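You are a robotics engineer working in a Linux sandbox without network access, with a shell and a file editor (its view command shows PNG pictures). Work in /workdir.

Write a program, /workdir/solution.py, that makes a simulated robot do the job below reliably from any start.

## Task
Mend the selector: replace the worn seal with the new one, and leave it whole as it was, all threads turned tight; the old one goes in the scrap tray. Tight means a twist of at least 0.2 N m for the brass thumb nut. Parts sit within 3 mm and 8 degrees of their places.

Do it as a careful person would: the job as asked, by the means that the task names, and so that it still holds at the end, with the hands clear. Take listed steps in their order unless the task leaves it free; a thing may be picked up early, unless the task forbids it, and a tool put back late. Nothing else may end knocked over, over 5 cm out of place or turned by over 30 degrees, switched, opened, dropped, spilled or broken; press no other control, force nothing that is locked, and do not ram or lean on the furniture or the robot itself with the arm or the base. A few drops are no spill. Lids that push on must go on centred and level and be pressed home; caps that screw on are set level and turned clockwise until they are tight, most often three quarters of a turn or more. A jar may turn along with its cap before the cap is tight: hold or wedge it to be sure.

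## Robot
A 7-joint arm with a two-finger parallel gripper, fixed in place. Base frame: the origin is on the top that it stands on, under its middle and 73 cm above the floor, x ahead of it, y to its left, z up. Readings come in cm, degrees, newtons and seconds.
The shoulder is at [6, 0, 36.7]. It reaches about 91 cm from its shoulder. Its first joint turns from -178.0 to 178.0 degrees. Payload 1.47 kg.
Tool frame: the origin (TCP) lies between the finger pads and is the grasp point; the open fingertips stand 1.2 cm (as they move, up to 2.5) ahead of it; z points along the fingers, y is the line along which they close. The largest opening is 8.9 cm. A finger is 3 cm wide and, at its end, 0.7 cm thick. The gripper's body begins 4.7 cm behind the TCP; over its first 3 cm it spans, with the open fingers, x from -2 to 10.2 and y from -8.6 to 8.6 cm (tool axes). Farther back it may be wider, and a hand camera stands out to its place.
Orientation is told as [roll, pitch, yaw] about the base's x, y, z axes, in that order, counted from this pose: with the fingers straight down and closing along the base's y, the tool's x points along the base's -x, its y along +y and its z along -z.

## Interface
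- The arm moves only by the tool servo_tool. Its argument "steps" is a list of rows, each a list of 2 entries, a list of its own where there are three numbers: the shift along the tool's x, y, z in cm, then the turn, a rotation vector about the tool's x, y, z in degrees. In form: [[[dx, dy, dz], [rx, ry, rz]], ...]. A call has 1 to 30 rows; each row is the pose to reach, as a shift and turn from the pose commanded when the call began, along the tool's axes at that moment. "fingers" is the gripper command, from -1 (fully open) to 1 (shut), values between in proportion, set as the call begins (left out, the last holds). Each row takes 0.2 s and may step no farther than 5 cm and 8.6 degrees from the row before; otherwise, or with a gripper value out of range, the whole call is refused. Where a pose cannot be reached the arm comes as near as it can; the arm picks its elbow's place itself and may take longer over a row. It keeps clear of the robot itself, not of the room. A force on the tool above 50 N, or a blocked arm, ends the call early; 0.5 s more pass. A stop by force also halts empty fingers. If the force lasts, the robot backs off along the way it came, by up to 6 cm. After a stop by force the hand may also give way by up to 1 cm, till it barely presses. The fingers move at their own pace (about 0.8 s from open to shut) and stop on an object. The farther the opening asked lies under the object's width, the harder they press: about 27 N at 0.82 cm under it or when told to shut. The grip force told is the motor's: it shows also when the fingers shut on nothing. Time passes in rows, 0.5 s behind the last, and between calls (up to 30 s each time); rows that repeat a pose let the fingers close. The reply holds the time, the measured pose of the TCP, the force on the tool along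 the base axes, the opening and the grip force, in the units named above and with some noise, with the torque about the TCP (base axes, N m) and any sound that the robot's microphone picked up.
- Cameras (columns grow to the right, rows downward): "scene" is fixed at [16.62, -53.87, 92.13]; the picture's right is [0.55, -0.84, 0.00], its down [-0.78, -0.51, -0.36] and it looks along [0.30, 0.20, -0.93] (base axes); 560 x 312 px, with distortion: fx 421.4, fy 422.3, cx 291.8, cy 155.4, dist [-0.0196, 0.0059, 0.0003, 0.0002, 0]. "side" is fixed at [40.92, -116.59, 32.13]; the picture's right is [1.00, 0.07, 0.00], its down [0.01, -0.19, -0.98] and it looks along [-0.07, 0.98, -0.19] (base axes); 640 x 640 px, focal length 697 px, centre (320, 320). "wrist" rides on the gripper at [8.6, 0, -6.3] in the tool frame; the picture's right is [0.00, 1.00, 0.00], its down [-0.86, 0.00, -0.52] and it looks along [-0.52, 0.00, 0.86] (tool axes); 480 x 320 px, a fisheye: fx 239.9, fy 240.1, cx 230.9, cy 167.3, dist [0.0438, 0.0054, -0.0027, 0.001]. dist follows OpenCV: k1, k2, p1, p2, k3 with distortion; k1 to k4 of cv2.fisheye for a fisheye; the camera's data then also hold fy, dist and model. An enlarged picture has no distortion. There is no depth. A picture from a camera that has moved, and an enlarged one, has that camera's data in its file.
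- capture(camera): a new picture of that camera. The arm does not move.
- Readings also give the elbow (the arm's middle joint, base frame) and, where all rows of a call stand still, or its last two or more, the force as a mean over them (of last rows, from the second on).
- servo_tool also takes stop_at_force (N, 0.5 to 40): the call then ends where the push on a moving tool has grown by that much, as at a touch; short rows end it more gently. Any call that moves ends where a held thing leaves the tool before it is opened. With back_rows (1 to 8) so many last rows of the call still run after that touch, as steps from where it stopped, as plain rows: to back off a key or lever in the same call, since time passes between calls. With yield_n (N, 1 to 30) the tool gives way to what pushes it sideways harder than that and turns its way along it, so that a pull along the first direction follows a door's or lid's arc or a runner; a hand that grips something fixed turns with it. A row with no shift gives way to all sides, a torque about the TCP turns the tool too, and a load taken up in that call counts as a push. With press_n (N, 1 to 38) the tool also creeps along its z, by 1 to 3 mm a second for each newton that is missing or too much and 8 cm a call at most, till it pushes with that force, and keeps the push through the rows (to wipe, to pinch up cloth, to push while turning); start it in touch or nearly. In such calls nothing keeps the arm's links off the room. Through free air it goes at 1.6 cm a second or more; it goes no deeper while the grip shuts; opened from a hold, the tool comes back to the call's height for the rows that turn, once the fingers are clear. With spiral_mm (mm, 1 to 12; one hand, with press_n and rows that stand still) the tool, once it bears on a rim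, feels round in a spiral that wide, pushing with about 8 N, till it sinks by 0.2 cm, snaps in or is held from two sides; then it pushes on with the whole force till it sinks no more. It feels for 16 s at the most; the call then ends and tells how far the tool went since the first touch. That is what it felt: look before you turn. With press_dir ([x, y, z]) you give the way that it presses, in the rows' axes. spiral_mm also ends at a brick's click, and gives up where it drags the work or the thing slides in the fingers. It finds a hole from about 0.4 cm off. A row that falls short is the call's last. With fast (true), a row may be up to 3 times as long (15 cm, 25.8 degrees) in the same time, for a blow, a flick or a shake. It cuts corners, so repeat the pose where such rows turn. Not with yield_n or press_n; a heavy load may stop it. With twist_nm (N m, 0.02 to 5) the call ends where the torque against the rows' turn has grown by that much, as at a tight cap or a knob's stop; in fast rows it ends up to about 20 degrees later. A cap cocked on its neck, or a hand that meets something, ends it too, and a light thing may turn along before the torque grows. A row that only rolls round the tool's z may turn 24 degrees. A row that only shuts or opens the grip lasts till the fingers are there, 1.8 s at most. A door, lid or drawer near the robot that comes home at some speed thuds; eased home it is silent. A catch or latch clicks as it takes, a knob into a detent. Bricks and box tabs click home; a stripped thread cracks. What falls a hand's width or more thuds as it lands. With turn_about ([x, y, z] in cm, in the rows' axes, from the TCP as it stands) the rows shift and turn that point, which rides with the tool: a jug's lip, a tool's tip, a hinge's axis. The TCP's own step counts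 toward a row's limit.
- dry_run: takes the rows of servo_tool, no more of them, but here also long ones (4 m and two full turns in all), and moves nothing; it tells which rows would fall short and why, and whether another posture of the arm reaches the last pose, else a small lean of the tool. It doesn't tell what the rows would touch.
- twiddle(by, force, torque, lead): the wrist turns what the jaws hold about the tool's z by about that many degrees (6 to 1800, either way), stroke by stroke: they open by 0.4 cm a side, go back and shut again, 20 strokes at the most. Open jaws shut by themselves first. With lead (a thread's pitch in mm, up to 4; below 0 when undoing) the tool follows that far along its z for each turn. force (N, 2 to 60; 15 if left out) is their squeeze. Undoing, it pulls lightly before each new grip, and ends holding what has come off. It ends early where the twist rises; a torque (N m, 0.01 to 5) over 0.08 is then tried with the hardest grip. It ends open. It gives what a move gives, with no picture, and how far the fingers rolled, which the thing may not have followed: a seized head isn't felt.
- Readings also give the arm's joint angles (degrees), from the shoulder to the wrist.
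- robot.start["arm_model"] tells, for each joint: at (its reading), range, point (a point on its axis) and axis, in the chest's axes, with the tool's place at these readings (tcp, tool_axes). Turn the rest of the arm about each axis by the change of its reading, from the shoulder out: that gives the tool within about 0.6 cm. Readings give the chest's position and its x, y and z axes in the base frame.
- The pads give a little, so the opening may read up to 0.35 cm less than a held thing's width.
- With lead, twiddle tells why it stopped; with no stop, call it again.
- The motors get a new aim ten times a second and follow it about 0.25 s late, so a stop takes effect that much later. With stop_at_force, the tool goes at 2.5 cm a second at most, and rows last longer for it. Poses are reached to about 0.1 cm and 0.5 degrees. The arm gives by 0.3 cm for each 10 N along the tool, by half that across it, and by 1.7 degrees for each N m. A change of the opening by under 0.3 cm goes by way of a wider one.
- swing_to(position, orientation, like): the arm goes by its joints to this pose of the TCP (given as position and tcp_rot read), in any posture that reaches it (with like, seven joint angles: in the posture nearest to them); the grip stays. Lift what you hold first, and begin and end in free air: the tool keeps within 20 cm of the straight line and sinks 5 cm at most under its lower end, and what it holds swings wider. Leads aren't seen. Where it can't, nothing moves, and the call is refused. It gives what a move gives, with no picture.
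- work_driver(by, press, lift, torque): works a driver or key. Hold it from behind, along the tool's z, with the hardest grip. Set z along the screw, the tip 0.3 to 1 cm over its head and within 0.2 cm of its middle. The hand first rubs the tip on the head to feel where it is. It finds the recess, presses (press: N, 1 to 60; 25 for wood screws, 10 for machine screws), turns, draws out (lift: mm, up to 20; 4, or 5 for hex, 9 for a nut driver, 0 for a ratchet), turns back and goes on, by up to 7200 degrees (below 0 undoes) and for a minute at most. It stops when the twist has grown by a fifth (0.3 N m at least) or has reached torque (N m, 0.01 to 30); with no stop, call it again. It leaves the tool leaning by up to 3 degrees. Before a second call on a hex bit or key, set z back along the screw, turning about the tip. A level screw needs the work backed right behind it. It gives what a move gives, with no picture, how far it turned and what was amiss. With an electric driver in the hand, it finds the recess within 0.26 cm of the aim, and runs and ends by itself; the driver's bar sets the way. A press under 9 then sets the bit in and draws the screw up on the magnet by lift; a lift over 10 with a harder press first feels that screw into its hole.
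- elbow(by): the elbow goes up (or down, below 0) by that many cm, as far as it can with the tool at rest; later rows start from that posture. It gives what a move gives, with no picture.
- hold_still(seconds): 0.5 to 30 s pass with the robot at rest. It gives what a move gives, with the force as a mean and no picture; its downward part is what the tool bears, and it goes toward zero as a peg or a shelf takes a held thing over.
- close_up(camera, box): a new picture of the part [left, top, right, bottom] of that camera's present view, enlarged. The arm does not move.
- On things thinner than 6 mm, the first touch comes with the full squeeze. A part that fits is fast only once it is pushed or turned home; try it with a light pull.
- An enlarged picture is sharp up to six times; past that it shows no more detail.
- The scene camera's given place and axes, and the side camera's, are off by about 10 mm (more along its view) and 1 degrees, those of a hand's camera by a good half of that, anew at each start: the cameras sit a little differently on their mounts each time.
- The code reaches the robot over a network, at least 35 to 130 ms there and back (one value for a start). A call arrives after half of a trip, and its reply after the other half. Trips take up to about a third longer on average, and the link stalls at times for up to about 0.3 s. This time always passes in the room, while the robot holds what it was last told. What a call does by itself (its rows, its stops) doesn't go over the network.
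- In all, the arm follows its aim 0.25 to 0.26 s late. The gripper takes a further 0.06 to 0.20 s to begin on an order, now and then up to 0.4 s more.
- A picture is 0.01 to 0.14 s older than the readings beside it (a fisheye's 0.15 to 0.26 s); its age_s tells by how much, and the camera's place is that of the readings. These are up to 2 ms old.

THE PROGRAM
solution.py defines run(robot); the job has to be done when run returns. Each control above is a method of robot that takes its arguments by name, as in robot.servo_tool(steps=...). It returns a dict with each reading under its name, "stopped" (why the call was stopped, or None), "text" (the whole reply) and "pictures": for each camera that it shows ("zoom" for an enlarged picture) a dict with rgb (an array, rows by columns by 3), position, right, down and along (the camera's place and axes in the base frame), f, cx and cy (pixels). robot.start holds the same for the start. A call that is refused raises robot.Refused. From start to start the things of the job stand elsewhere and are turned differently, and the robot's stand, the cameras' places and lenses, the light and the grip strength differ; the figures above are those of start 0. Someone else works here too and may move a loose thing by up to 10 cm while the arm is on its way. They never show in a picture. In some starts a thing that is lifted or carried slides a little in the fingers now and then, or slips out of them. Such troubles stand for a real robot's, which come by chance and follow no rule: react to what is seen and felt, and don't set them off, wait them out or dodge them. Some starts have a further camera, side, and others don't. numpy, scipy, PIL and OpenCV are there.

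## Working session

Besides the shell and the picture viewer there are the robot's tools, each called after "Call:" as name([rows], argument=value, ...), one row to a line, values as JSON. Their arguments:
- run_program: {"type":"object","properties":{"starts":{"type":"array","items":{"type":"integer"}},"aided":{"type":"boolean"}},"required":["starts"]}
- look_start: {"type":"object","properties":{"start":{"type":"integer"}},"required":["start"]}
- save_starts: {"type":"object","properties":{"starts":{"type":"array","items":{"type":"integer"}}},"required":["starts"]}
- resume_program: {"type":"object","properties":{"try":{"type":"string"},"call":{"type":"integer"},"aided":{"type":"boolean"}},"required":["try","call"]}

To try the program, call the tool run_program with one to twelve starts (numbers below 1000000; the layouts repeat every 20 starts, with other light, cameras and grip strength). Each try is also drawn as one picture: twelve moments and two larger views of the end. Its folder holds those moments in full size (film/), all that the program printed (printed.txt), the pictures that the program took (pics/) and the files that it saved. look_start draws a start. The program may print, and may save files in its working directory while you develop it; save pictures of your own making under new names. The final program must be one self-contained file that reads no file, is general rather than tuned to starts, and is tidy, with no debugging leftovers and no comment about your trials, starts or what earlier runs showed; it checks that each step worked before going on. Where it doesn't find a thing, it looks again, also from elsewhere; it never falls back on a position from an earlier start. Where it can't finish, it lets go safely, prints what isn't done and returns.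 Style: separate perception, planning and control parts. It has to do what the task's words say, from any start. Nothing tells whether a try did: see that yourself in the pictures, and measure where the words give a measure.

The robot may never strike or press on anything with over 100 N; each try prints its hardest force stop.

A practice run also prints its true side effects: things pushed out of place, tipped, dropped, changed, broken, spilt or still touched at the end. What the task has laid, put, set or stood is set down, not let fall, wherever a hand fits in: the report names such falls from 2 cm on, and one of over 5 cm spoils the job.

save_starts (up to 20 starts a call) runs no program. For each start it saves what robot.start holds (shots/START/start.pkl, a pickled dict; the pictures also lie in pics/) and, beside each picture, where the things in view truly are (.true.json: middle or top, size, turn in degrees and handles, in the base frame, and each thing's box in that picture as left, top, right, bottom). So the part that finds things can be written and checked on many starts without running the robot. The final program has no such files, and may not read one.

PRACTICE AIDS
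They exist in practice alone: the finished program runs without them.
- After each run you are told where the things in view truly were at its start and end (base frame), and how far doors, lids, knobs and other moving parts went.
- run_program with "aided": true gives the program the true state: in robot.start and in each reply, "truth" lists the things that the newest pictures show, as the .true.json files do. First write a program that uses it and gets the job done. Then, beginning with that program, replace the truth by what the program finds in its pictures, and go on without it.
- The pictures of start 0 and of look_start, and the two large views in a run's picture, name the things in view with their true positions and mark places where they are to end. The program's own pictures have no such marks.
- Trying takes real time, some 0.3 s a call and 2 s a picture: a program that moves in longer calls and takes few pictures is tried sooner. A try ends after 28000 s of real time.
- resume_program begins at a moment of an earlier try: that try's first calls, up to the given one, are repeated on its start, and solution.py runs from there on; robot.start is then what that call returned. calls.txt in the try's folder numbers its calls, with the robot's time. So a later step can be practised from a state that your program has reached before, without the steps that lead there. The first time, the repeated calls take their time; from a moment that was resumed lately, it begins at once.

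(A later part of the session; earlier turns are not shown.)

```bash
cd /workdir && cat dbg_log.py && cat mk.sh && cat src/a_head.py src/b_view.py
```

```text
# ---- development logging ----
import pickle,time,traceback
np.set_printoptions(precision=3,suppress=True,linewidth=200)
_H={}
class _Spy:
    def __init__(s,r): s.r=r; s.start=r.start; s.Refused=r.Refused; s.n=0; s.t=0; s.f=open('log.txt','w')
    def log(s,*a): print('%3d %6.1f'%(s.n,s.t),*a,file=s.f,flush=True)
    def __getattr__(s,name):
        def call(**k):
            s.n+=1; r=getattr(s.r,name)(**k); s.t=r.get('time',s.t)
            for p in r.get('pictures',{}).values(): _H[tuple(p['position'])]=(_J.arm.hand.p,_J.arm.hand.R)
            kk={a:b for a,b in k.items() if a!='steps'}
            if name not in('capture','close_up'):
                s.log('   .',name[:5],len(k.get('steps',[])),np.round(k['steps'][-1],2).ravel().tolist() if 'steps' in k else '',kk,'p',r['position'],'F',r['wrist_force'],'M',r['moment'],'gap',r['finger_gap'],r['gripper_force'],'j7',r['joint angles'][6],r['stopped'] or '', [l for l in r['text'].split('\n') if 'sound' in l.lower() or 'reach' in l or 'heard' in l] or '')
            return r
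        return call
def _show(x):
    if isinstance(x,Pose):
        q=_J.scout.world.valve.inverse()@x if _J.scout.world else x
        return 'P(%s yaw %.1f tilt %.1f)'%(q.p,q.yaw,q.tilt)
    if isinstance(x,Part): return x.name+':'+_show(x.pose)
    if isinstance(x,(list,tuple)): return '['+' '.join(_show(y) for y in x)+']'
    if isinstance(x,(Marks,Silhouette,View,Grip)) or callable(x): return type(x).__name__
    if isinstance(x,float): return '%.3f'%x
    return str(x)
def _trace(cls,*names,extra=None):
    for name in names:
        def mk(f,name):
            def g(self,*a,**k):
                t=time.process_time()
                try: r=f(self,*a,**k)
                except Exception as e: _S.log(name,'RAISED',repr(e)); raise
                _S.log(name,_show(a),'->',_show(r),extra(self,a,r) if extra else '','cpu %.1f'%(time.process_time()-t)); return r
            return g
        setattr(cls,name,mk(getattr(cls,name),name))
def _gp(p): return 'None' if p is None else '%s sl %.1f yaw %.1f'%(p.p,180-p.tilt,p.yaw)
_trace(Scout,'_examine','find_tray','confirm','glance_round')
_trace(Scout,'_calibrate',extra=lambda s,a,r:(s.eyes.mount.p,turn_vector(s.eyes.mount.R),s.eyes.tint))
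_trace(Scout,'check_grip',extra=lambda s,a,r:'pose '+_gp(s.arm.grip.pose)+' shown '+_gp(s.arm.grip.shown))
_trace(Part,'locate',extra=lambda s,a,r:r and round(misfit(a[0],r),3))
_trace(Tray,'locate_in')
_trace(Handler,'pick','park','_touch_down','unscrew','start_nut','run_down','tighten','seat','lay_in')
_trace(Planner,'grasp','parking','scrapping',extra=lambda s,a,r:'spin %.0f'%s.reach.spin(r))
_cal=calibrate
def calibrate(S,g):
    r=_cal(S,g); _S.log('calibrate',np.array([misfit([x],r[1]) for x in S])); return r
_fit=fit
def fit(S,g,sh,tu=()):
    r=_fit(S,g,sh,tu)
    import sys
    if sys._getframe(1).f_code.co_name in('confirm','check_grip'): _S.log('  fit d',_J.arm.hand.R.T@(r.p-g.p),'rot',_J.arm.hand.R.T@turn_vector(r.R@g.R.T),'mis %.3f chg %.3f'%(misfit(S,r),np.mean(np.abs(S[0].errors(g)-S[0].errors(r)))))
    return r
_init=Job.__init__
def _i(s,r):
    global _J
    _J=s; _init(s,r)
Job.__init__=_i
_run=run
def run(robot):
    global _S
    _S=_Spy(robot)
    try: _run(_S)
    except Exception: _S.log(traceback.format_exc()); print(traceback.format_exc()[-600:])
    pickle.dump(_H,open('hands.pkl','wb')); e=_J.scout.eyes; v=_J.scout.world and _J.scout.world.valve
    pickle.dump(((e.mount.p,e.mount.R),e.tint,v and (v.p,v.R)),open('state.pkl','wb'))
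#!/bin/sh
cd /workdir && cat src/*.py "$@" > solution.py && python3 -c "import solution"
"""Replace the worn seal of the selector valve.

The program has four parts: perception (pictures to poses), planning (poses to
grasps, places and paths), control (moves of the arm) and the job, which runs
the steps and checks each one. Lengths are in cm, angles in degrees.
"""
from dataclasses import dataclass
from itertools import combinations, product

import cv2
import numpy as np
from scipy import ndimage
from scipy.optimize import least_squares
from scipy.spatial.transform import Rotation

# ============================================================================
# Sizes of the things. A part's frame is in the middle of its underside.
# ============================================================================

BODY_SIZE, FOOT_SIZE = (15.0, 6.4, 4.5), (20.4, 2.4, 0.6)
STUD_X, STUD_TOP, POST_WIDTH = 5.8, 8.35, 1.4
ROTOR_WIDTH, ROTOR_TOP, KEY_TOP = 4.0, 5.3, 6.1
PLATE_SEAT, NUT_SEAT = 6.5, 7.3
THREAD_PITCH, THREAD_LENGTH = 0.1, 0.62
TIGHTENING_TORQUES = (0.27, 0.25, 0.23, 0.22)

NUT_RADIUS, NUT_HEIGHT = 1.26, 1.55
COLLAR_RADIUS, COLLAR_HEIGHT = 0.75, 0.5
SEAL_RADIUS, SEAL_HEIGHT = 1.6, 1.2
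GROOVE_LENGTH, GROOVE_OFFSET = 1.12, 1.055
PLATE_SIZE = (14.4, 4.0, 0.8)
BOSS_RADIUS, BOSS_TOP, STATOR_HEIGHT, PORT_CIRCLE = 1.8, 2.4, 3.0, 1.1
TRAY_SIZE, TRAY_WALL, TRAY_FLOOR = (11.0, 9.0, 2.8), 0.5, 0.4

UP = np.array([0.0, 0.0, 1.0])


class Trouble(Exception):
    """A step did not work."""


class Blocked(Trouble):
    """The hand met something that was not known to be there."""


class BadGrip(Trouble):
    """The held part has to be set down and taken anew."""


class Lost(Trouble):
    """A thing is nowhere to be seen."""


# ============================================================================
# Geometry
# ============================================================================

def wrap(angle, period=360.0):
    return (angle + period / 2) % period - period / 2


def unit(vectors):
    vectors = np.asarray(vectors, float)
    return vectors / np.maximum(np.linalg.norm(vectors, axis=-1, keepdims=True), 1e-12)


def heading(vector):
    return float(np.degrees(np.arctan2(vector[1], vector[0])))


def direction(angle):
    return np.array([np.cos(np.radians(angle)), np.sin(np.radians(angle)), 0.0])


def turn(vector):
    return Rotation.from_rotvec(np.array(vector, float), degrees=True).as_matrix()


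def turn_vector(matrix):
    return Rotation.from_matrix(matrix).as_rotvec(degrees=True)


def turn_between(a, b):
    """The shortest rotation vector that takes unit vector a to b."""
    axis = np.cross(a, b)
    angle = np.degrees(np.arctan2(np.linalg.norm(axis), np.dot(a, b)))
    return angle * unit(axis if np.linalg.norm(axis) > 1e-9 else np.cross(a, [1.0, 0.0, 0.0]))


def flat_distance(a, b):
    return float(np.hypot(a[0] - b[0], a[1] - b[1]))


def ring(radius, heights, count=36):
    angles = np.arange(count) * 2 * np.pi / count
    return np.array([[radius * np.cos(a), radius * np.sin(a), z] for z in heights for a in angles])


def lattice(xs, ys, zs):
    return np.array([[x, y, z] for x in xs for y in ys for z in zs], float)


class Pose:
    """A place p and axes R (as columns)."""

    def __init__(self, p=(0, 0, 0), R=None):
        self.p = np.array(p, float)
        self.R = np.eye(3) if R is None else np.array(R, float)

    @staticmethod
    def level(p, yaw=0.0):
        return Pose(p, turn(yaw * UP))

    def __matmul__(self, other):
        return Pose(self.apply(other.p), self.R @ other.R)

    def inverse(self):
        return Pose(-self.R.T @ self.p, self.R.T)

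    def apply(self, points):
        return np.asarray(points, float) @ self.R.T + self.p

    def local(self, points):
        return (np.asarray(points, float) - self.p) @ self.R

    def shifted(self, by):
        return Pose(self.p + by, self.R)

    def at_height(self, z):
        return self.shifted((z - self.p[2]) * UP)

    def turned(self, vector, about):
        R = turn(vector)
        return Pose(about + R @ (self.p - about), R @ self.R)

    @property
    def axis(self):
        return self.R[:, 2]

    @property
    def yaw(self):
        return heading(self.R[:, 0])

    @property
    def tilt(self):
        return float(np.degrees(np.arccos(np.clip(self.R[2, 2], -1, 1))))


# ============================================================================
# Perception
# ============================================================================

class View:
    """One picture with its camera; tint is the colour that grey shows in."""

    def __init__(self, picture, tint=1.0):
        self.picture = picture
        rgb = np.ascontiguousarray(np.asarray(picture["rgb"]) / tint, np.float32)
        axes = np.column_stack([picture[name] for name in ("right", "down", "along")])
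        self.camera = Pose(picture["position"], Rotation.from_matrix(axes).as_matrix())
        self.focal = np.array([picture["f"], picture.get("fy", picture["f"])], float)
        self.centre = np.array([picture["cx"], picture["cy"]], float)
        self.size = np.array(rgb.shape[1::-1])
        self.fisheye = picture.get("model") == "fisheye"
        self.dist = np.array(picture.get("dist", np.zeros(5)), float)
        self.smooth = cv2.GaussianBlur(rgb, (0, 0), 0.8)
        hue, self.saturation, self.value = cv2.split(cv2.cvtColor(self.smooth, cv2.COLOR_RGB2HSV))
        self.hue = wrap(hue)
        self.grey = self.smooth.mean(axis=2)

    def _bend(self, angle):
        """Distance from the picture's centre, in focal lengths, of a ray at this angle."""
        k = self.dist
        if self.fisheye:
            return angle * np.polyval([k[3], k[2], k[1], k[0], 1], angle ** 2)
        r = np.tan(np.minimum(angle, 1.4))
        return r * np.polyval([k[1], k[0], 1], np.minimum(r, 1.2) ** 2)

    def project(self, points):
        local = self.camera.local(points)
        angle = np.arctan2(np.hypot(local[..., 0], local[..., 1]), local[..., 2])
        return unit(local[..., :2]) * self._bend(angle)[..., None] * self.focal + self.centre

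    def rays(self, pixels):
        flat = (np.asarray(pixels, float) - self.centre) / self.focal
        angles = np.linspace(0, 1.4, 1400)
        angle = np.interp(np.linalg.norm(flat, axis=-1, keepdims=True), self._bend(angles), angles)
        return np.concatenate([unit(flat) * np.sin(angle), np.cos(angle)], axis=-1) @ self.camera.R.T

    def on_level(self, pixels, z):
        """Where the pixels' rays meet the level plane at height z."""
        rays = self.rays(pixels)
        return self.camera.p + rays * (z - self.camera.p[2]) / np.minimum(rays[..., 2:], -1e-3)

    def scale_at(self, point):
        """Pixels per cm at a point."""
        local = self.camera.local(point)
        return self.focal[0] / max(np.linalg.norm(local) if self.fisheye else local[2], 1.0)

    def inside(self, pixels, margin=0):
        return np.all((pixels >= margin) & (pixels <= self.size - 1 - margin), axis=-1)

    def sample(self, image, points, outside=np.nan):
        """The image's values where the points show."""
        pixels = np.rint(self.project(points)).astype(int)
        seen = self.inside(pixels)
        pixels = np.clip(pixels, 0, self.size - 1)
        values = image[pixels[..., 1], pixels[..., 0]].astype(float)
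        values[~seen] = outside
        return values


class WristView(View):
    """A wrist picture. Its camera's given pose is rough, so the hand's pose and the mount are used."""

    def __init__(self, picture, hand, mount, tint):
        super().__init__(picture, tint)
        self.hand, self.camera = hand, hand @ mount


def brass_mask(view):
    least = np.interp(view.value, [30, 60, 160, 230], [0.5, 0.6, 0.6, 0.25])     # glare makes brass pale
    return (view.hue > 27) & (view.hue < 75) & (view.saturation > least) & (view.value > 18)


def brown_mask(view):
    return (view.hue > 10) & (view.hue < 31) & (view.saturation > 0.27) & (view.value > 18)


def cream_mask(view):
    tinged = (view.hue > 15) & (view.hue < 70) & (view.saturation > 0.085) & (view.saturation < 0.36)
    return (tinged & (view.value > 60)) | (np.max(view.picture["rgb"], axis=2) > 246)


def red_mask(view):
    return (np.abs(view.hue) < 11) & (view.saturation > 0.45) & (view.value > 35)


def patches(mask, least=4):
    """The pixels (column, row) of each connected patch of a mask."""
    labels, _ = ndimage.label(mask)
    for number, box in enumerate(ndimage.find_objects(labels), 1):
        rows, columns = np.nonzero(labels[box] == number)
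        if len(rows) >= least:
            yield np.column_stack([columns + box[1].start, rows + box[0].start])


def spots(view, mask, z, smallest, largest):
    """Places, taken to be at height z, of the patches whose diameter is in the given range."""
    found = []
    for pixels in patches(ndimage.binary_fill_holes(mask)):
        place = view.on_level(pixels.mean(axis=0), z)
        if smallest < 2 * np.sqrt(len(pixels) / np.pi) / view.scale_at(place) < largest:
            found.append(place)
    return found


def sight_valves(view):
    """Rough poses of what looks like two brass nuts over a dark body, the likeliest first."""
    brassy = (view.hue > 24) & (view.hue < 62) & (view.saturation > 0.52) & (view.value > 40)
    nuts = spots(view, brassy, NUT_SEAT + 1.2, 1.2, 3.8)
    body = lattice(np.linspace(-6.5, 6.5, 9), (-2.8, 2.8), (1.5, 4.0))
    around = lattice(np.linspace(-12, 12, 9), (-9, 9), (0,))
    rated = []
    for a, b in combinations(nuts, 2):
        error = abs(flat_distance(a, b) - 2 * STUD_X)
        if error > 1.5:
            continue
        middle = (a + b) / 2 * [1, 1, 0]
        pose = Pose.level(middle, heading((b - a) * np.sign(np.dot(b - a, middle) + 1e-9)))
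        shade = np.percentile(view.sample(view.grey, pose.apply(body), 255), 30)
        shade /= np.median(view.sample(view.grey, pose.apply(around), 128)) + 1
        if shade < 0.75:
            rated.append((error + shade, pose))
    return [pose for _, pose in sorted(rated, key=lambda entry: entry[0])]


def surroundings(valve):
    """Points round the valve, most of which are bare table."""
    return valve.apply(np.vstack([ring(radius, [0]) for radius in (11, 14, 17)]))


def table_tint(views, valve):
    colours = [view.sample((view.smooth + 1) / (view.grey[..., None] + 1), surroundings(valve))
               for view in views]
    return np.nanmedian(np.vstack(colours), axis=0)


def table_mask(view, valve):
    """The even, colourless surface that spreads from round the valve."""
    slope = np.hypot(*np.gradient(np.log(view.grey + 8)))
    labels, _ = ndimage.label(ndimage.binary_opening((view.saturation < 0.045) & (slope < 0.03)))
    seeds = surroundings(valve)
    light = view.sample(view.grey, seeds, 0)
    counts = np.bincount(view.sample(labels, seeds[light >= 0.7 * np.median(light)], 0).astype(int))
    return np.isin(labels, np.flatnonzero(counts[1:] >= 5) + 1)
```

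```bash
cd /workdir && cat src/c_fit.py src/d_parts.py
```

```text
def disc(diameter):
    size = 2 * int(diameter / 2) + 1
    return cv2.getStructuringElement(cv2.MORPH_ELLIPSE, (size, size))


def counterclockwise(pixels):
    spokes = pixels - pixels.mean(axis=0)
    return pixels[np.argsort(-np.arctan2(spokes[:, 1], spokes[:, 0]))]


def outline(view, mask, point, diameter, count=100):
    """Rim pixels of the patch of about this diameter that shows nearest to a point, or None."""
    scale, middle = view.scale_at(point), view.project(point)
    mask = cv2.morphologyEx(mask.astype(np.uint8), cv2.MORPH_CLOSE, disc(0.12 * scale))
    mask = ndimage.binary_fill_holes(mask).astype(np.uint8)
    mask = cv2.morphologyEx(mask, cv2.MORPH_OPEN, disc(0.25 * scale))
    rims = [rim[:, 0] for rim in cv2.findContours(mask, cv2.RETR_EXTERNAL, cv2.CHAIN_APPROX_NONE)[0]
            if 0.15 < cv2.contourArea(rim) / (diameter * scale) ** 2 < 3.0]
    if not rims:
        return None
    rim = min(rims, key=lambda rim: np.linalg.norm(rim.mean(axis=0) - middle))
    spokes = rim - cv2.convexHull(rim)[:, 0].mean(axis=0)
    sectors = np.floor(np.arctan2(spokes[:, 1], spokes[:, 0]) * count / (2 * np.pi))
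    order = np.argsort(-np.linalg.norm(spokes, axis=1))
    rim = rim[order[np.unique(sectors[order], return_index=True)[1]]]
    rim = rim[view.inside(rim, 2)]
    return rim.astype(float) if len(rim) > count / 2 else None


def groove_ends(view, point):
    """Pixels of the four ends of the two grooves in a seal's face, or None."""
    scale = view.scale_at(point)
    dark = view.grey < 0.67 * cv2.morphologyEx(view.grey, cv2.MORPH_CLOSE, disc(0.3 * scale))
    streaks = []
    for pixels in patches(dark, least=0.04 * scale ** 2):
        spread, axes = np.linalg.eigh(np.cov(pixels.T))
        half = np.sqrt(3 * spread[1]) * axes[:, 1]
        if 0.2 < np.linalg.norm(half) / scale < 0.85:
            streaks.append((pixels, pixels.mean(axis=0), half))
    rated = []
    for (first, a, half_a), (second, b, half_b) in combinations(streaks, 2):
        along = (half_a + np.copysign(1, half_a @ half_b) * half_b) / GROOVE_LENGTH
        axes = np.array([along, (a - b) / (2 * GROOVE_OFFSET)])
        if 0.3 < abs(np.linalg.det(axes)) / scale ** 2 < 1.6:
            flat = (np.vstack([first, second]) - (a + b) / 2) @ np.linalg.inv(axes)
            on_circle = np.mean(np.abs(np.linalg.norm(flat, axis=1) - PORT_CIRCLE) < 0.085)
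            rated.append((on_circle, np.array([a + half_a, a - half_a, b + half_b, b - half_b])))
    on_circle, ends = max(rated, key=lambda entry: entry[0], default=(0, None))
    return counterclockwise(ends) if on_circle > 0.9 else None


def dots_on_tan(view, scale):
    """Pixels of the small dark dots on a tan ground, and their strengths, the strongest first."""
    radius = max(round(0.17 * scale), 2)
    hoop = cv2.circle(np.zeros((2 * radius + 1,) * 2, np.uint8), (radius, radius), radius, 1)
    depth = 0.85 * cv2.erode(view.value, hoop) - view.value
    tan = (view.hue > 15) & (view.hue < 62) & (view.saturation > 0.2) & (view.saturation < 0.7)
    tan = cv2.filter2D(tan.astype(np.float32), -1, hoop / hoop.sum())
    dots = []
    for pixels in patches(depth > 0.5, least=2):
        columns, rows = pixels.T
        if tan[rows, columns].max() > 0.7:
            weights = depth[rows, columns]
            dots.append((weights.sum(), *np.average(pixels, axis=0, weights=weights)))
    dots = np.array(sorted(dots, reverse=True)[:16]).reshape(-1, 3)
    return dots[:, 1:], dots[:, 0]


def port_bores(view, point):
    """Pixels of the stator's six port bores, or None."""
    scale = view.scale_at(point)
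    dots, strengths = dots_on_tan(view, scale)
    hexagons = []
    for three in map(list, combinations(range(len(dots)), 3)):
        middle = dots[three].mean(axis=0)
        spokes = dots[three] - middle
        if 0.7 < np.linalg.norm(spokes, axis=1).max() / (PORT_CIRCLE * scale) < 1.5:
            gaps = np.linalg.norm((middle - spokes)[:, None] - dots, axis=2)
            six = list({*three, *gaps.argmin(axis=1)})
            if len(six) == 6 and gaps.min(axis=1).max() < 0.22 * scale:
                hexagons.append(six)
    if not hexagons:
        return None
    return counterclockwise(dots[max(hexagons, key=lambda six: strengths[six].sum())])


@dataclass
class Marks:
    """Pixels that show a ring of known points of a part, from any one of them on."""
    view: View
    pixels: np.ndarray
    points: np.ndarray

    @property
    def landmark(self):
        return self.points.mean(axis=0)

    def errors(self, pose):
        shown = self.view.project(pose.apply(self.points))
        gaps = (np.roll(self.pixels, k, axis=0) - shown for k in range(len(shown)))
        return min(gaps, key=np.linalg.norm).ravel() / self.view.scale_at(pose.p)


@dataclass
class Silhouette:
    """Pixels on the outline of a part that is made of convex solids, given by their corners."""
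    view: View
    pixels: np.ndarray
    solids: list
    COMPASS = ring(1.0, [0], 72)[:, :2].T

    @property
    def landmark(self):
        return self.solids[0].mean(axis=0)

    def errors(self, pose):
        reach = self.pixels @ self.COMPASS
        bounds = [(self.view.project(pose.apply(solid)) @ self.COMPASS).max(axis=0) for solid in self.solids]
        return np.min([(reach - bound).max(axis=1) for bound in bounds], axis=0) / self.view.scale_at(pose.p)


def triangulate(sightings):
    """The point nearest to the rays through the sightings' middles."""
    rays = [sighting.view.rays(sighting.pixels.mean(axis=0)) for sighting in sightings]
    across = [np.eye(3) - np.outer(ray, ray) for ray in rays]
    origins = [matrix @ sighting.view.camera.p for matrix, sighting in zip(across, sightings)]
    return np.linalg.lstsq(np.vstack(across), np.concatenate(origins), rcond=None)[0]


def misfit(sightings, pose):
    """The typical error (cm) of a pose in the sighting that agrees least with it."""
    return max(np.percentile(np.abs(sighting.errors(pose)), 65) for sighting in sightings)


def fit(sightings, guess, shifts, turns=()):
    """Shifts and turns a pose along the given directions till it agrees best with the sightings."""
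    shifts, turns = np.reshape(shifts, (-1, 3)), np.reshape(turns, (-1, 3))
    pivot = guess.apply(sightings[0].landmark)

    def pose(x):
        turned = guess.turned(np.degrees(x[len(shifts):] - 1) @ turns, pivot)
        return turned.shifted((x[:len(shifts)] - 1) @ shifts)

    def errors(x):
        trial = pose(x)
        return np.concatenate([sighting.errors(trial) for sighting in sightings])

    x = np.ones(len(shifts) + len(turns))
    for scale in (0.15, 0.02):
        x = least_squares(errors, x, loss="cauchy", f_scale=scale, diff_step=1e-3,
                          xtol=2e-4, ftol=1e-4, max_nfev=25).x
    return pose(x)


def best_fit(sightings, guesses, shifts, turns=(), tries=2):
    def roughly(pose):
        return sum(np.abs(sighting.errors(pose)).mean() for sighting in sightings)

    fits = [fit(sightings, guess, shifts, turns) for guess in sorted(guesses, key=roughly)[:tries]]
    return min(fits, key=lambda pose: misfit(sightings, pose))


def calibrate(sightings, mount, stator):
    """Corrects the wrist camera's mount and the seated stator's pose by sightings of that stator."""
    def poses(x):
        return mount @ Pose(x[:3], turn(x[3:6])), Pose.level(stator.p + [x[6], x[7], 0], stator.yaw + x[8])

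    def errors(x):
        camera, pose = poses(x)
        for sighting in sightings:
            sighting.view.camera = sighting.view.hand @ camera
        return np.concatenate([sighting.errors(pose) for sighting in sightings] + [0.005 * x[:6]])

    x = np.zeros(9)
    for scale in (0.3, 0.02):
        x = least_squares(errors, x, loss="cauchy", f_scale=scale).x
    return poses(x)


FLAT, FREE = np.eye(3)[:2], np.eye(3)


def slab(size, corner):
    """Corners of a box that stands on the origin and whose upright edges are rounded."""
    rounding = ring(corner, [0, size[2]], 20) @ turn(9 * UP)
    return rounding + np.sign(rounding) * [size[0] / 2 - corner, size[1] / 2 - corner, 0]


class Part:
    """A loose thing: its shape, how it shows in a picture, and where it was last seen."""
    size, solids, mask = None, None, None
    waist = None            # diameter, lower and upper end of the round that the fingers hold
    ledge = 0.0             # height of what juts out under the waist
    tolerance = 0.055       # the largest misfit of a true sighting

    def __init__(self, name, pose=None):
        self.name, self.pose = name, pose

    @property
    def middle(self):
        return self.pose.apply(self.size[2] / 2 * UP)

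    @property
    def points(self):
        return np.vstack(self.solids)

    @property
    def boxes(self):
        """Places and sizes of boxes that hold the thing."""
        return [((0, 0, 0), self.size)]

    def glimpses(self, view, z):
        """Places over the height z where a wide picture may show the thing."""
        return spots(view, self.mask(view), z + self.size[2] / 2, 0.55 * self.size[1], 1.6 * self.size[0])

    def sight(self, view, point):
        rim = outline(view, self.mask(view), point, self.size[1])
        return None if rim is None else Silhouette(view, rim, self.solids)

    def locate(self, sightings, ground):
        """The pose that sightings from several sides show, or None; ground(point) is what bears it."""
        point, landmark = triangulate(sightings), sightings[0].landmark
        level = ground(point)
        yaws = range(0, 180, 20) if any(isinstance(seen, Marks) for seen in sightings) else [0]

        def guesses(tilts):
            axes = [turn(tilt) @ turn(yaw * UP) for tilt in tilts for yaw in yaws]
            return [Pose(point - R @ landmark, R) for R in axes]

        def holds(pose):
            return (misfit(sightings, pose) < self.tolerance
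                    and pose.apply(self.points)[:, 2].min() > level - 0.25)

        upright = best_fit(sightings, guesses([0 * UP]), FREE, UP)
        if holds(upright):
            return upright if upright.p[2] > level + 0.2 else fit(sightings, upright.at_height(level), FLAT, UP)
        poses = [fit(sightings, upright, FREE, FREE)]
        for tilt in (45, 90, 135, 175):
            poses.append(best_fit(sightings, guesses(ring(tilt, [0], 12)), FREE, FREE))
        return min(filter(holds, poses), key=lambda pose: misfit(sightings, pose), default=None)


class Nut(Part):
    size = (2 * NUT_RADIUS, 2 * NUT_RADIUS, NUT_HEIGHT)
    solids = [ring(NUT_RADIUS, [COLLAR_HEIGHT, NUT_HEIGHT]), ring(COLLAR_RADIUS, [0, COLLAR_HEIGHT], 18)]
    mask = staticmethod(brass_mask)
    waist = (2 * NUT_RADIUS, COLLAR_HEIGHT, NUT_HEIGHT)


class WornSeal(Part):
    size = (2 * SEAL_RADIUS, 2 * SEAL_RADIUS, SEAL_HEIGHT)
    solids = [ring(SEAL_RADIUS, [0, SEAL_HEIGHT])]
    mask = staticmethod(brown_mask)
    waist = (2 * SEAL_RADIUS, 0.0, SEAL_HEIGHT)


class NewSeal(WornSeal):
    mask = staticmethod(cream_mask)
    GROOVES = np.array([[x * GROOVE_LENGTH / 2, y * GROOVE_OFFSET, SEAL_HEIGHT]
                        for x, y in ((1, 1), (-1, 1), (-1, -1), (1, -1))])

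    def sight(self, view, point):
        ends = groove_ends(view, point)
        return super().sight(view, point) if ends is None else Marks(view, ends, self.GROOVES)


class Stator(Part):
    size = (*PLATE_SIZE[:2], STATOR_HEIGHT)
    solids = [lattice(np.linspace(-0.5, 0.5, 13), (-0.5, 0, 0.5), (0, 1)) * PLATE_SIZE,
              ring(BOSS_RADIUS, [STATOR_HEIGHT], 8)]
    waist = (2 * BOSS_RADIUS, PLATE_SIZE[2], BOSS_TOP)
    ledge = PLATE_SIZE[2]
    tolerance = 0.03
    boxes = [((0, 0, 0), PLATE_SIZE), ((0, 0, 0), (2 * BOSS_RADIUS, 2 * BOSS_RADIUS, STATOR_HEIGHT))]
    PORTS = ring(PORT_CIRCLE, [STATOR_HEIGHT], 6)

    def glimpses(self, view, z):
        tan = (view.hue > 20) & (view.hue < 50) & (view.saturation > 0.25) & (view.saturation < 0.6)
        merged = cv2.dilate(tan.astype(np.uint8), disc(view.focal[0] / (view.camera.p[2] - z)))
        return spots(view, merged, z + STATOR_HEIGHT, 2.2, 5.0)

    def sight(self, view, point):
        bores = port_bores(view, point + STATOR_HEIGHT / 2 * UP)
        return None if bores is None else Marks(view, bores, self.PORTS)

    def locate(self, sightings, ground):
        """The ports repeat every 60 degrees; the plate's long edges tell which way it lies."""
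        pose = super().locate(sightings, ground)
        if pose is None:
            return None
        along = np.concatenate([np.linspace(-6, -3, 8), np.linspace(3, 6, 8)])
        across = np.linspace(-0.15, 0.15, 7) + PLATE_SIZE[1] / 2

        def edge_contrast(trial):
            strips = [seen.view.sample(seen.view.grey, trial.apply(lattice(along, side * across, [PLATE_SIZE[2]])))
                      for seen in sightings for side in (-1, 1)]
            steps = np.ptp(np.reshape(strips, (-1, len(across))), axis=1)
            return np.median(np.append(steps[np.isfinite(steps)], 0))

        pose = max((pose @ Pose.level(0 * UP, yaw) for yaw in (0, 60, 120)), key=edge_contrast)
        return pose if pose.R[:, 0] @ self.pose.R[:, 0] > 0 else pose @ Pose.level(0 * UP, 180)


class Tray(Part):
    size = TRAY_SIZE
    solids = [slab(TRAY_SIZE, 1.0)]
    mask = staticmethod(red_mask)
    tolerance = 0.13

    @property
    def boxes(self):
        length, width, height = TRAY_SIZE
        ends = [((x * (length - TRAY_WALL), 0, 0), (TRAY_WALL, width, height)) for x in (-0.5, 0.5)]
        sides = [((0, y * (width - TRAY_WALL), 0), (length, TRAY_WALL, height)) for y in (-0.5, 0.5)]
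        return [((0, 0, 0), (length, width, TRAY_FLOOR))] + ends + sides

    def holds(self, part):
        return bool(np.all(np.abs(self.pose.local(part.middle)) < np.array(TRAY_SIZE) * [0.45, 0.45, 0.85]))

    def locate_in(self, view, place, tolerance):
        """The tray's pose from one picture of a place on the table, or None."""
        seen = self.sight(view, place)
        if seen is None:
            return None
        guesses = [Pose.level(place * [1, 1, 0], yaw) for yaw in range(0, 180, 15)]
        pose = best_fit([seen], guesses, FLAT, UP, tries=5)
        return pose if misfit([seen], pose) < tolerance else None
```

```bash
cd /workdir && cat src/e_hand.py src/f_plan.py
```

```text
# ============================================================================
# Planning
# ============================================================================

FULL_OPENING, HALF_FINGER = 8.9, 1.5
CAMERA_PLACE = (8.6, 0.0, -6.3)
TIP_CLEARANCE = 0.25
JAW_PLAY = 1.3
MAX_SPIN = 150.0


def hand_axes(yaw, lean=(0, 0, 0)):
    """Tool axes for fingers down and turned by yaw, then leant by a rotation vector."""
    return turn(lean) @ turn(yaw * UP) @ np.diag([-1.0, 1.0, -1.0])


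def yaw_and_lean(hand):
    lean = turn_between(-UP, hand.axis)
    return heading(-turn(-lean) @ hand.R[:, 0]), lean


def fingertip(opening):
    """How far the fingertips stand ahead of the TCP."""
    return float(np.interp(opening, [0, 1.2, 2.5, 3.2, 4, 5, 6, 7.5, 8.9],
                           [2.44, 2.56, 2.54, 2.52, 2.44, 2.30, 2.13, 1.75, 1.24]))


def hand_points(opening):
    """Points on the outside of the fingers, the gripper, its camera and the wrist, in the tool frame."""
    tip, across = fingertip(opening), np.linspace(-HALF_FINGER, HALF_FINGER, 5)

    def sides(*outward):
        return [side * (opening / 2 + y) for y in outward for side in (-1, 1)]

    return np.vstack([
        lattice(across, sides(0, 0.7), [tip]),
        lattice(across, sides(0, 1.4), [tip - 1, tip - 2.5, tip - 4]),
        lattice((-1, 1), sides(2.0), [-2.5]),
        lattice((-1, 1), sides(3.2), [-5]),
        lattice((-1, 1), sides(4.4), [-7.5]),
        lattice((-2, 0, 2), range(-4, 5, 2), [-4.7]),
        lattice((-3.7, 3.7), range(-5, 6, 2), [-7.5]),
        lattice((4, 5.5, 7, 8.5, 10, 11.5), np.linspace(-3, 3, 5), [-5.5]),
        lattice((-6, -4.8), np.linspace(-3, 3, 5), [-7.5, -11.5]),
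        ring(6.0, [-12, -18, -24], 12)])


class Reach:
    """What the arm can reach, from the lengths in its model."""

    def __init__(self, start):
        model = start["arm_model"]
        points, tcp = np.array(model["point"], float), np.array(model["tcp"], float)
        tool_z = np.array(model["axis"][6], float)
        self.shoulder = np.array(start["chest position"]) + points[1] @ np.array(start["chest axes"])
        self.length = np.linalg.norm(points[3] - points[1]) + np.linalg.norm(points[5] - points[3])
        self.wrist_behind = abs(np.dot(tcp - points[5], tool_z))
        self.wrist_aside = np.linalg.norm(np.cross(tcp - points[5], tool_z))

    def bearing(self, point):
        return heading(point - self.shoulder)

    def spin(self, hand):
        """The hand's turn away from the middle of the last joint's range."""
        return wrap(yaw_and_lean(hand)[0] - self.bearing(hand.p) - 180)

    def hand(self, point, spin=0.0, outward=0.0):
        """The hand at a point, with this spin, its fingers leant away from the robot."""
        bearing = self.bearing(np.asarray(point, float))
        return Pose(point, hand_axes(bearing + 180 + spin, outward * direction(bearing - 90)))

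    def slack(self, hand):
        """How much farther the arm could stretch with the hand there."""
        flange = hand.p - self.wrist_behind * hand.axis - self.shoulder
        along = np.dot(flange, hand.axis)
        across = np.linalg.norm(flange - along * hand.axis) - self.wrist_aside
        return self.length - np.hypot(along, across)

    def allows(self, hand, spin=MAX_SPIN):
        wrist = hand.p - self.wrist_behind * hand.axis
        return (self.slack(hand) > 0.8 and abs(self.spin(hand)) <= spin
                and flat_distance(wrist, self.shoulder) > 17)

    def between(self, start, goal, last_joint=0.0):
        """The way from start to goal as a function on 0..1, and the angle that it turns by."""
        (yaw, lean), (_, goal_lean) = yaw_and_lean(start), yaw_and_lean(goal)
        spin = wrap(self.spin(start) + last_joint) - last_joint
        swing = self.spin(goal) - spin + wrap(self.bearing(goal.p) - self.bearing(start.p))

        def pose(t):
            return Pose(start.p + t * (goal.p - start.p),
                        hand_axes(yaw + t * swing, lean + t * (goal_lean - lean)))
        return pose, abs(swing) + np.linalg.norm(goal_lean - lean)


def box_distance(points, pose, size):
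    """Signed distances of points from a box that stands on the origin of pose."""
    half = np.array(size) / 2
    beyond = np.abs(pose.local(points) - half[2] * UP) - half
    return np.linalg.norm(np.maximum(beyond, 0), axis=-1) + np.minimum(beyond.max(axis=-1), 0)


class World:
    """The valve, the loose things and a map of the table; whatever else is there counts as tall."""
    CELL, EXTENT = 0.5, 50.0
    UNKNOWN_SLOPE, UNKNOWN_HEIGHT = 2.5, 28.0
    ROBOT_STAND = (34.0, 34.0, 12.0)

    def __init__(self, valve, things, views):
        self.valve, self.things = valve, things
        self.studs = [valve.apply([x, 0, 0]) for x in (-STUD_X, STUD_X)]
        steps = np.arange(-self.EXTENT, self.EXTENT + self.CELL / 2, self.CELL)
        cells = valve.apply(lattice(steps, steps, [0])).reshape(len(steps), len(steps), 3)
        bare = np.any([view.sample(table_mask(view, valve), cells, 0) for view in views], axis=0)
        known = np.min([box_distance(cells, *box) for box in self.boxes()], axis=0) < 1.0
        unknown = ndimage.binary_opening(~(bare | known), disc(6 / self.CELL), border_value=1)
        depth = ndimage.distance_transform_edt
        self.bare_map = depth(ndimage.binary_closing(bare)) * self.CELL
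        self.room_map = (depth(~unknown) - depth(unknown)) * self.CELL

    def _look_up(self, grid, points):
        cells = np.rint((self.valve.local(points)[..., :2] + self.EXTENT) / self.CELL).astype(int)
        cells = np.clip(cells, 0, len(grid) - 1)
        return grid[cells[..., 0], cells[..., 1]]

    def bare(self, points):
        """How far the table was seen bare round the points."""
        return self._look_up(self.bare_map, points)

    def room(self, points):
        """How far the points are, in plan, from the table's edge and from unknown things."""
        return self._look_up(self.room_map, points)

    def boxes(self, without=None):
        """Poses and sizes of boxes that hold the known things."""
        boxes = [(Pose(), self.ROBOT_STAND), (self.valve, BODY_SIZE), (self.valve, FOOT_SIZE),
                 (self.valve, (ROTOR_WIDTH, ROTOR_WIDTH, ROTOR_TOP))]
        boxes += [(Pose(stud, self.valve.R), (POST_WIDTH, POST_WIDTH, STUD_TOP)) for stud in self.studs]
        for thing in self.things:
            if thing is not without and thing.pose is not None:
                boxes += [(thing.pose @ Pose(place), size) for place, size in thing.boxes]
        return boxes

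    def ground(self, point, without=None):
        """Height of the highest broad surface under a point."""
        tops = [pose.p[2] + size[2] for pose, size in self.boxes(without)
                if min(size[:2]) > 2.5 and box_distance(pose.at_height(point[2]).local(point), Pose(), size) < 0.01]
        return max([top for top in tops if top < point[2]], default=0.0)

    def clearances(self, points, without=None):
        """The least distance of the points from the known things, and from the unknown ones."""
        known = min(box_distance(points, *box).min() for box in self.boxes(without))
        z = points[..., 2]
        unknown = np.maximum(self.room(points) + z / self.UNKNOWN_SLOPE, z - self.UNKNOWN_HEIGHT).min()
        return known, unknown


@dataclass
class Grip:
    """A held part, its pose in the tool frame, and the pose that a picture of it then gave."""
    part: Part
    pose: Pose
    shown: Pose = None

    @property
    def slant(self):
        """The angle between the part's axis and the fingers."""
        return 180 - self.pose.tilt

    @property
    def overlap(self):
        """How much of the part's waist lies between the fingers."""
        width, _, top = self.part.waist
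        return fingertip(width) - self.pose.apply(top * UP)[2]

    @property
    def points(self):
        return self.pose.apply(self.part.points)

    def hand_for(self, pose):
        return pose @ self.pose.inverse()


class Planner:
    """Chooses poses of the hand that the arm reaches and that keep clear of everything."""
    CRUISE = 3.8

    def __init__(self, reach, world):
        self.reach, self.world = reach, world

    def _best(self, options, opening, part, what):
        """Of (cost, poses of the hand) the poses with the least cost and the most room."""
        body = hand_points(opening)
        best, least = None, np.inf
        for cost, hands in sorted(options, key=lambda option: option[0]):
            if cost >= least:
                break
            if not all(self.reach.allows(hand) and self.reach.allows(hand.shifted(6 * UP)) for hand in hands):
                continue
            points = np.array([hand.apply(body) for hand in hands])
            if points[:, body[:, 2] < -2, 2].min() < 1.2:
                continue
            known, unknown = self.world.clearances(points, part)
            cost += 4 * max(1.0 - known, 0) + 1.5 * max(1.5 - unknown, 0)
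            if known > 0.1 and unknown > -2 and cost < least:
                best, least = hands, cost
        if best is None:
            raise Trouble(f"there is no room to {what}")
        return best

    def _effort(self, hand, now):
        """A small cost for turning the wrist, and for ending near its limits."""
        spin = self.reach.spin(hand)
        return abs(spin - self.reach.spin(now)) / 900 + abs(spin) / 600

    def lookouts(self, point, spin, opening, part):
        """Two poses, with about this spin, from which the camera sees a point from above and aslant."""
        options = []
        for trial, outward, distance in product(range(-135, 136, 15), (0, 20, 35), (9, 12, 16, 22)):
            hand = self.reach.hand(point, trial, outward)
            hands = [hand @ Pose([x, 0, -distance]) for x in (-7, 1)]
            sight_lines = np.array([np.linspace(point, hand.apply(CAMERA_PLACE), 12)[2:] for hand in hands])
            hidden = max(1.8 - self.world.clearances(sight_lines, part)[0], 0)
            options.append((abs(trial - spin) / 60 + outward / 15 + distance / 6 + 3 * hidden, hands))
        return self._best(options, opening, part, f"look at the {part.name}")

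    def grasp(self, part, now):
        """The hand round the part's waist, as nearly along the part's axis as there is room for."""
        width, low, high = part.waist
        middle = part.pose.apply((low + high) / 2 * UP)
        floor = part.pose.apply(part.points)[:, 2].min()
        if part.ledge:
            floor = part.pose.apply(part.ledge * UP)[2]
        room = middle[2] - floor - TIP_CLEARANCE
        if 12 < part.pose.tilt < 168:
            yaws = heading(part.pose.axis) + np.array([0, 180])
        else:
            yaws = self.reach.bearing(middle) + np.arange(0, 360, 10)
        leans = {0, 10, 20, 30, 40, 50, min(round(part.pose.tilt), 55)}
        options = []
        for yaw, lean, side in product(yaws, leans, (-1, 1)):
            sin, cos = np.sin(np.radians(lean)), np.cos(np.radians(lean))
            depth, aside = min(room, 1.0), 0.0
            if lean and not part.ledge:
                # One corner of a leaning finger comes lowest: hold the part near that corner.
                depth = min(0.55, room / (sin + cos))
                aside = max(HALF_FINGER - (room - depth * cos) / sin, 0.0)
            axes = hand_axes(yaw) @ turn([0, side * lean, 0])
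            hand = Pose(middle, axes) @ Pose([side * aside, 0, depth - fingertip(width)])
            slant = np.linalg.norm(turn_between(-hand.axis, part.pose.axis))
            options.append((slant / 8 + self._effort(hand, now), [hand]))
        return self._best(options, width + JAW_PLAY, part, f"grasp the {part.name}")[0]

    def _resting(self, grip, place, axes):
        """The hand with these axes whose part is over a place, and part or fingers just touch down."""
        hand = Pose(place, axes)
        hand = hand.shifted(place - (hand @ grip.pose).apply(grip.part.size[2] / 2 * UP))
        tips = lattice((-HALF_FINGER, HALF_FINGER), [0], [fingertip(grip.part.waist[0])])
        return hand.shifted((place[2] - hand.apply(np.vstack([grip.points, tips]))[:, 2].min()) * UP)

    def _stances(self, grip, step):
        """Costs and axes of the hand that stand the part upright, nearly so, or else on its edge."""
        for yaw in np.arange(0, 360, step) + self.world.valve.yaw:
            axes = hand_axes(yaw)
            righting = turn_between(axes @ grip.pose.axis, UP)
            for tilt in (0, 15, 25, 90):
                if tilt == 0 or grip.slant > tilt + 10:
                    yield tilt / 8, turn(righting - tilt * unit(righting)) @ axes

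    def parking(self, grip, now):
        """The hand that sets the held part down on bare table nearby, well away from the rest."""
        world, part = self.world, grip.part
        places = world.valve.apply(lattice(range(-28, 15, 2), range(-20, 21, 2), [0]))
        places = places[(world.bare(places) > 2.5) & (world.room(places) > 5)]
        options = []
        for cost, axes in self._stances(grip, 30):
            hand = self._resting(grip, np.zeros(3), axes)
            feet = places[:, None] + hand.apply(grip.points) * [1, 1, 0]
            apart = np.min([box_distance(feet, pose.at_height(0), size).min(axis=1)
                            for pose, size in world.boxes(part)], axis=0)
            bare, room = world.bare(feet).min(axis=1), world.room(feet).min(axis=1)
            costs = cost + 0.8 * np.maximum(4.5 - apart, 0) + 0.25 * np.maximum(12 - room, 0)
            for index in np.flatnonzero((apart > 1.5) & (bare > 0.5)):
                there = hand.shifted(places[index])
                options.append((costs[index] + flat_distance(there.p, now.p) / 12 + self._effort(there, now)
                                + 0.3 * max(6 - self.reach.slack(there), 0), [there]))
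        return self._best(options, part.waist[0] + JAW_PLAY, part, f"set the {part.name} down")[0]

    def scrapping(self, grip, tray, now):
        """The hand that lays the held part on the tray's floor, leaning out no more than it must."""
        options = []
        for place in tray.pose.apply(lattice((-2, -1, 0, 1, 2), (-1, 0, 1), [TRAY_FLOOR])):
            for spin, outward in product(range(-135, 136, 15), range(0, 51, 10)):
                hand = self._resting(grip, place, self.reach.hand(place, spin, outward).R).shifted(0.2 * UP)
                sideways = abs(hand.R[2, 1])
                if sideways < 0.2:
                    options.append((outward / 15 + 5 * sideways + flat_distance(place, tray.pose.p) / 3
                                    + self._effort(hand, now), [hand]))
        return self._best(options, grip.part.waist[0] + JAW_PLAY, grip.part, "reach into the tray")[0]

    def seating(self, grip, seats, now):
        """The hand that holds the part in the handiest of these equivalent poses."""
        hands = [hand for hand in map(grip.hand_for, seats) if self.reach.allows(hand)]
        return min(hands, key=lambda hand: self._effort(hand, now), default=None)

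    def route(self, start, goal, opening, grip):
        """Waypoints up from start, across as low as is safe, and down to goal."""
        body = hand_points(opening) if grip is None else np.vstack([hand_points(opening), grip.points])
        for height in np.arange(min(start.p[2], goal.p[2]), 40, 1.0):
            up, over = (pose.at_height(max(pose.p[2], height)) for pose in (start, goal))
            way, angle = self.reach.between(up, over)
            count = int(flat_distance(up.p, over.p) + angle / 6) + 2
            points = np.vstack([way(t).apply(body) for t in np.linspace(0, 1, count)])
            known, unknown = self.world.clearances(points, grip and grip.part)
            if points[:, 2].min() > self.CRUISE and known > 1.0 and unknown > 0.5:
                break
        return [up, over, goal]
```

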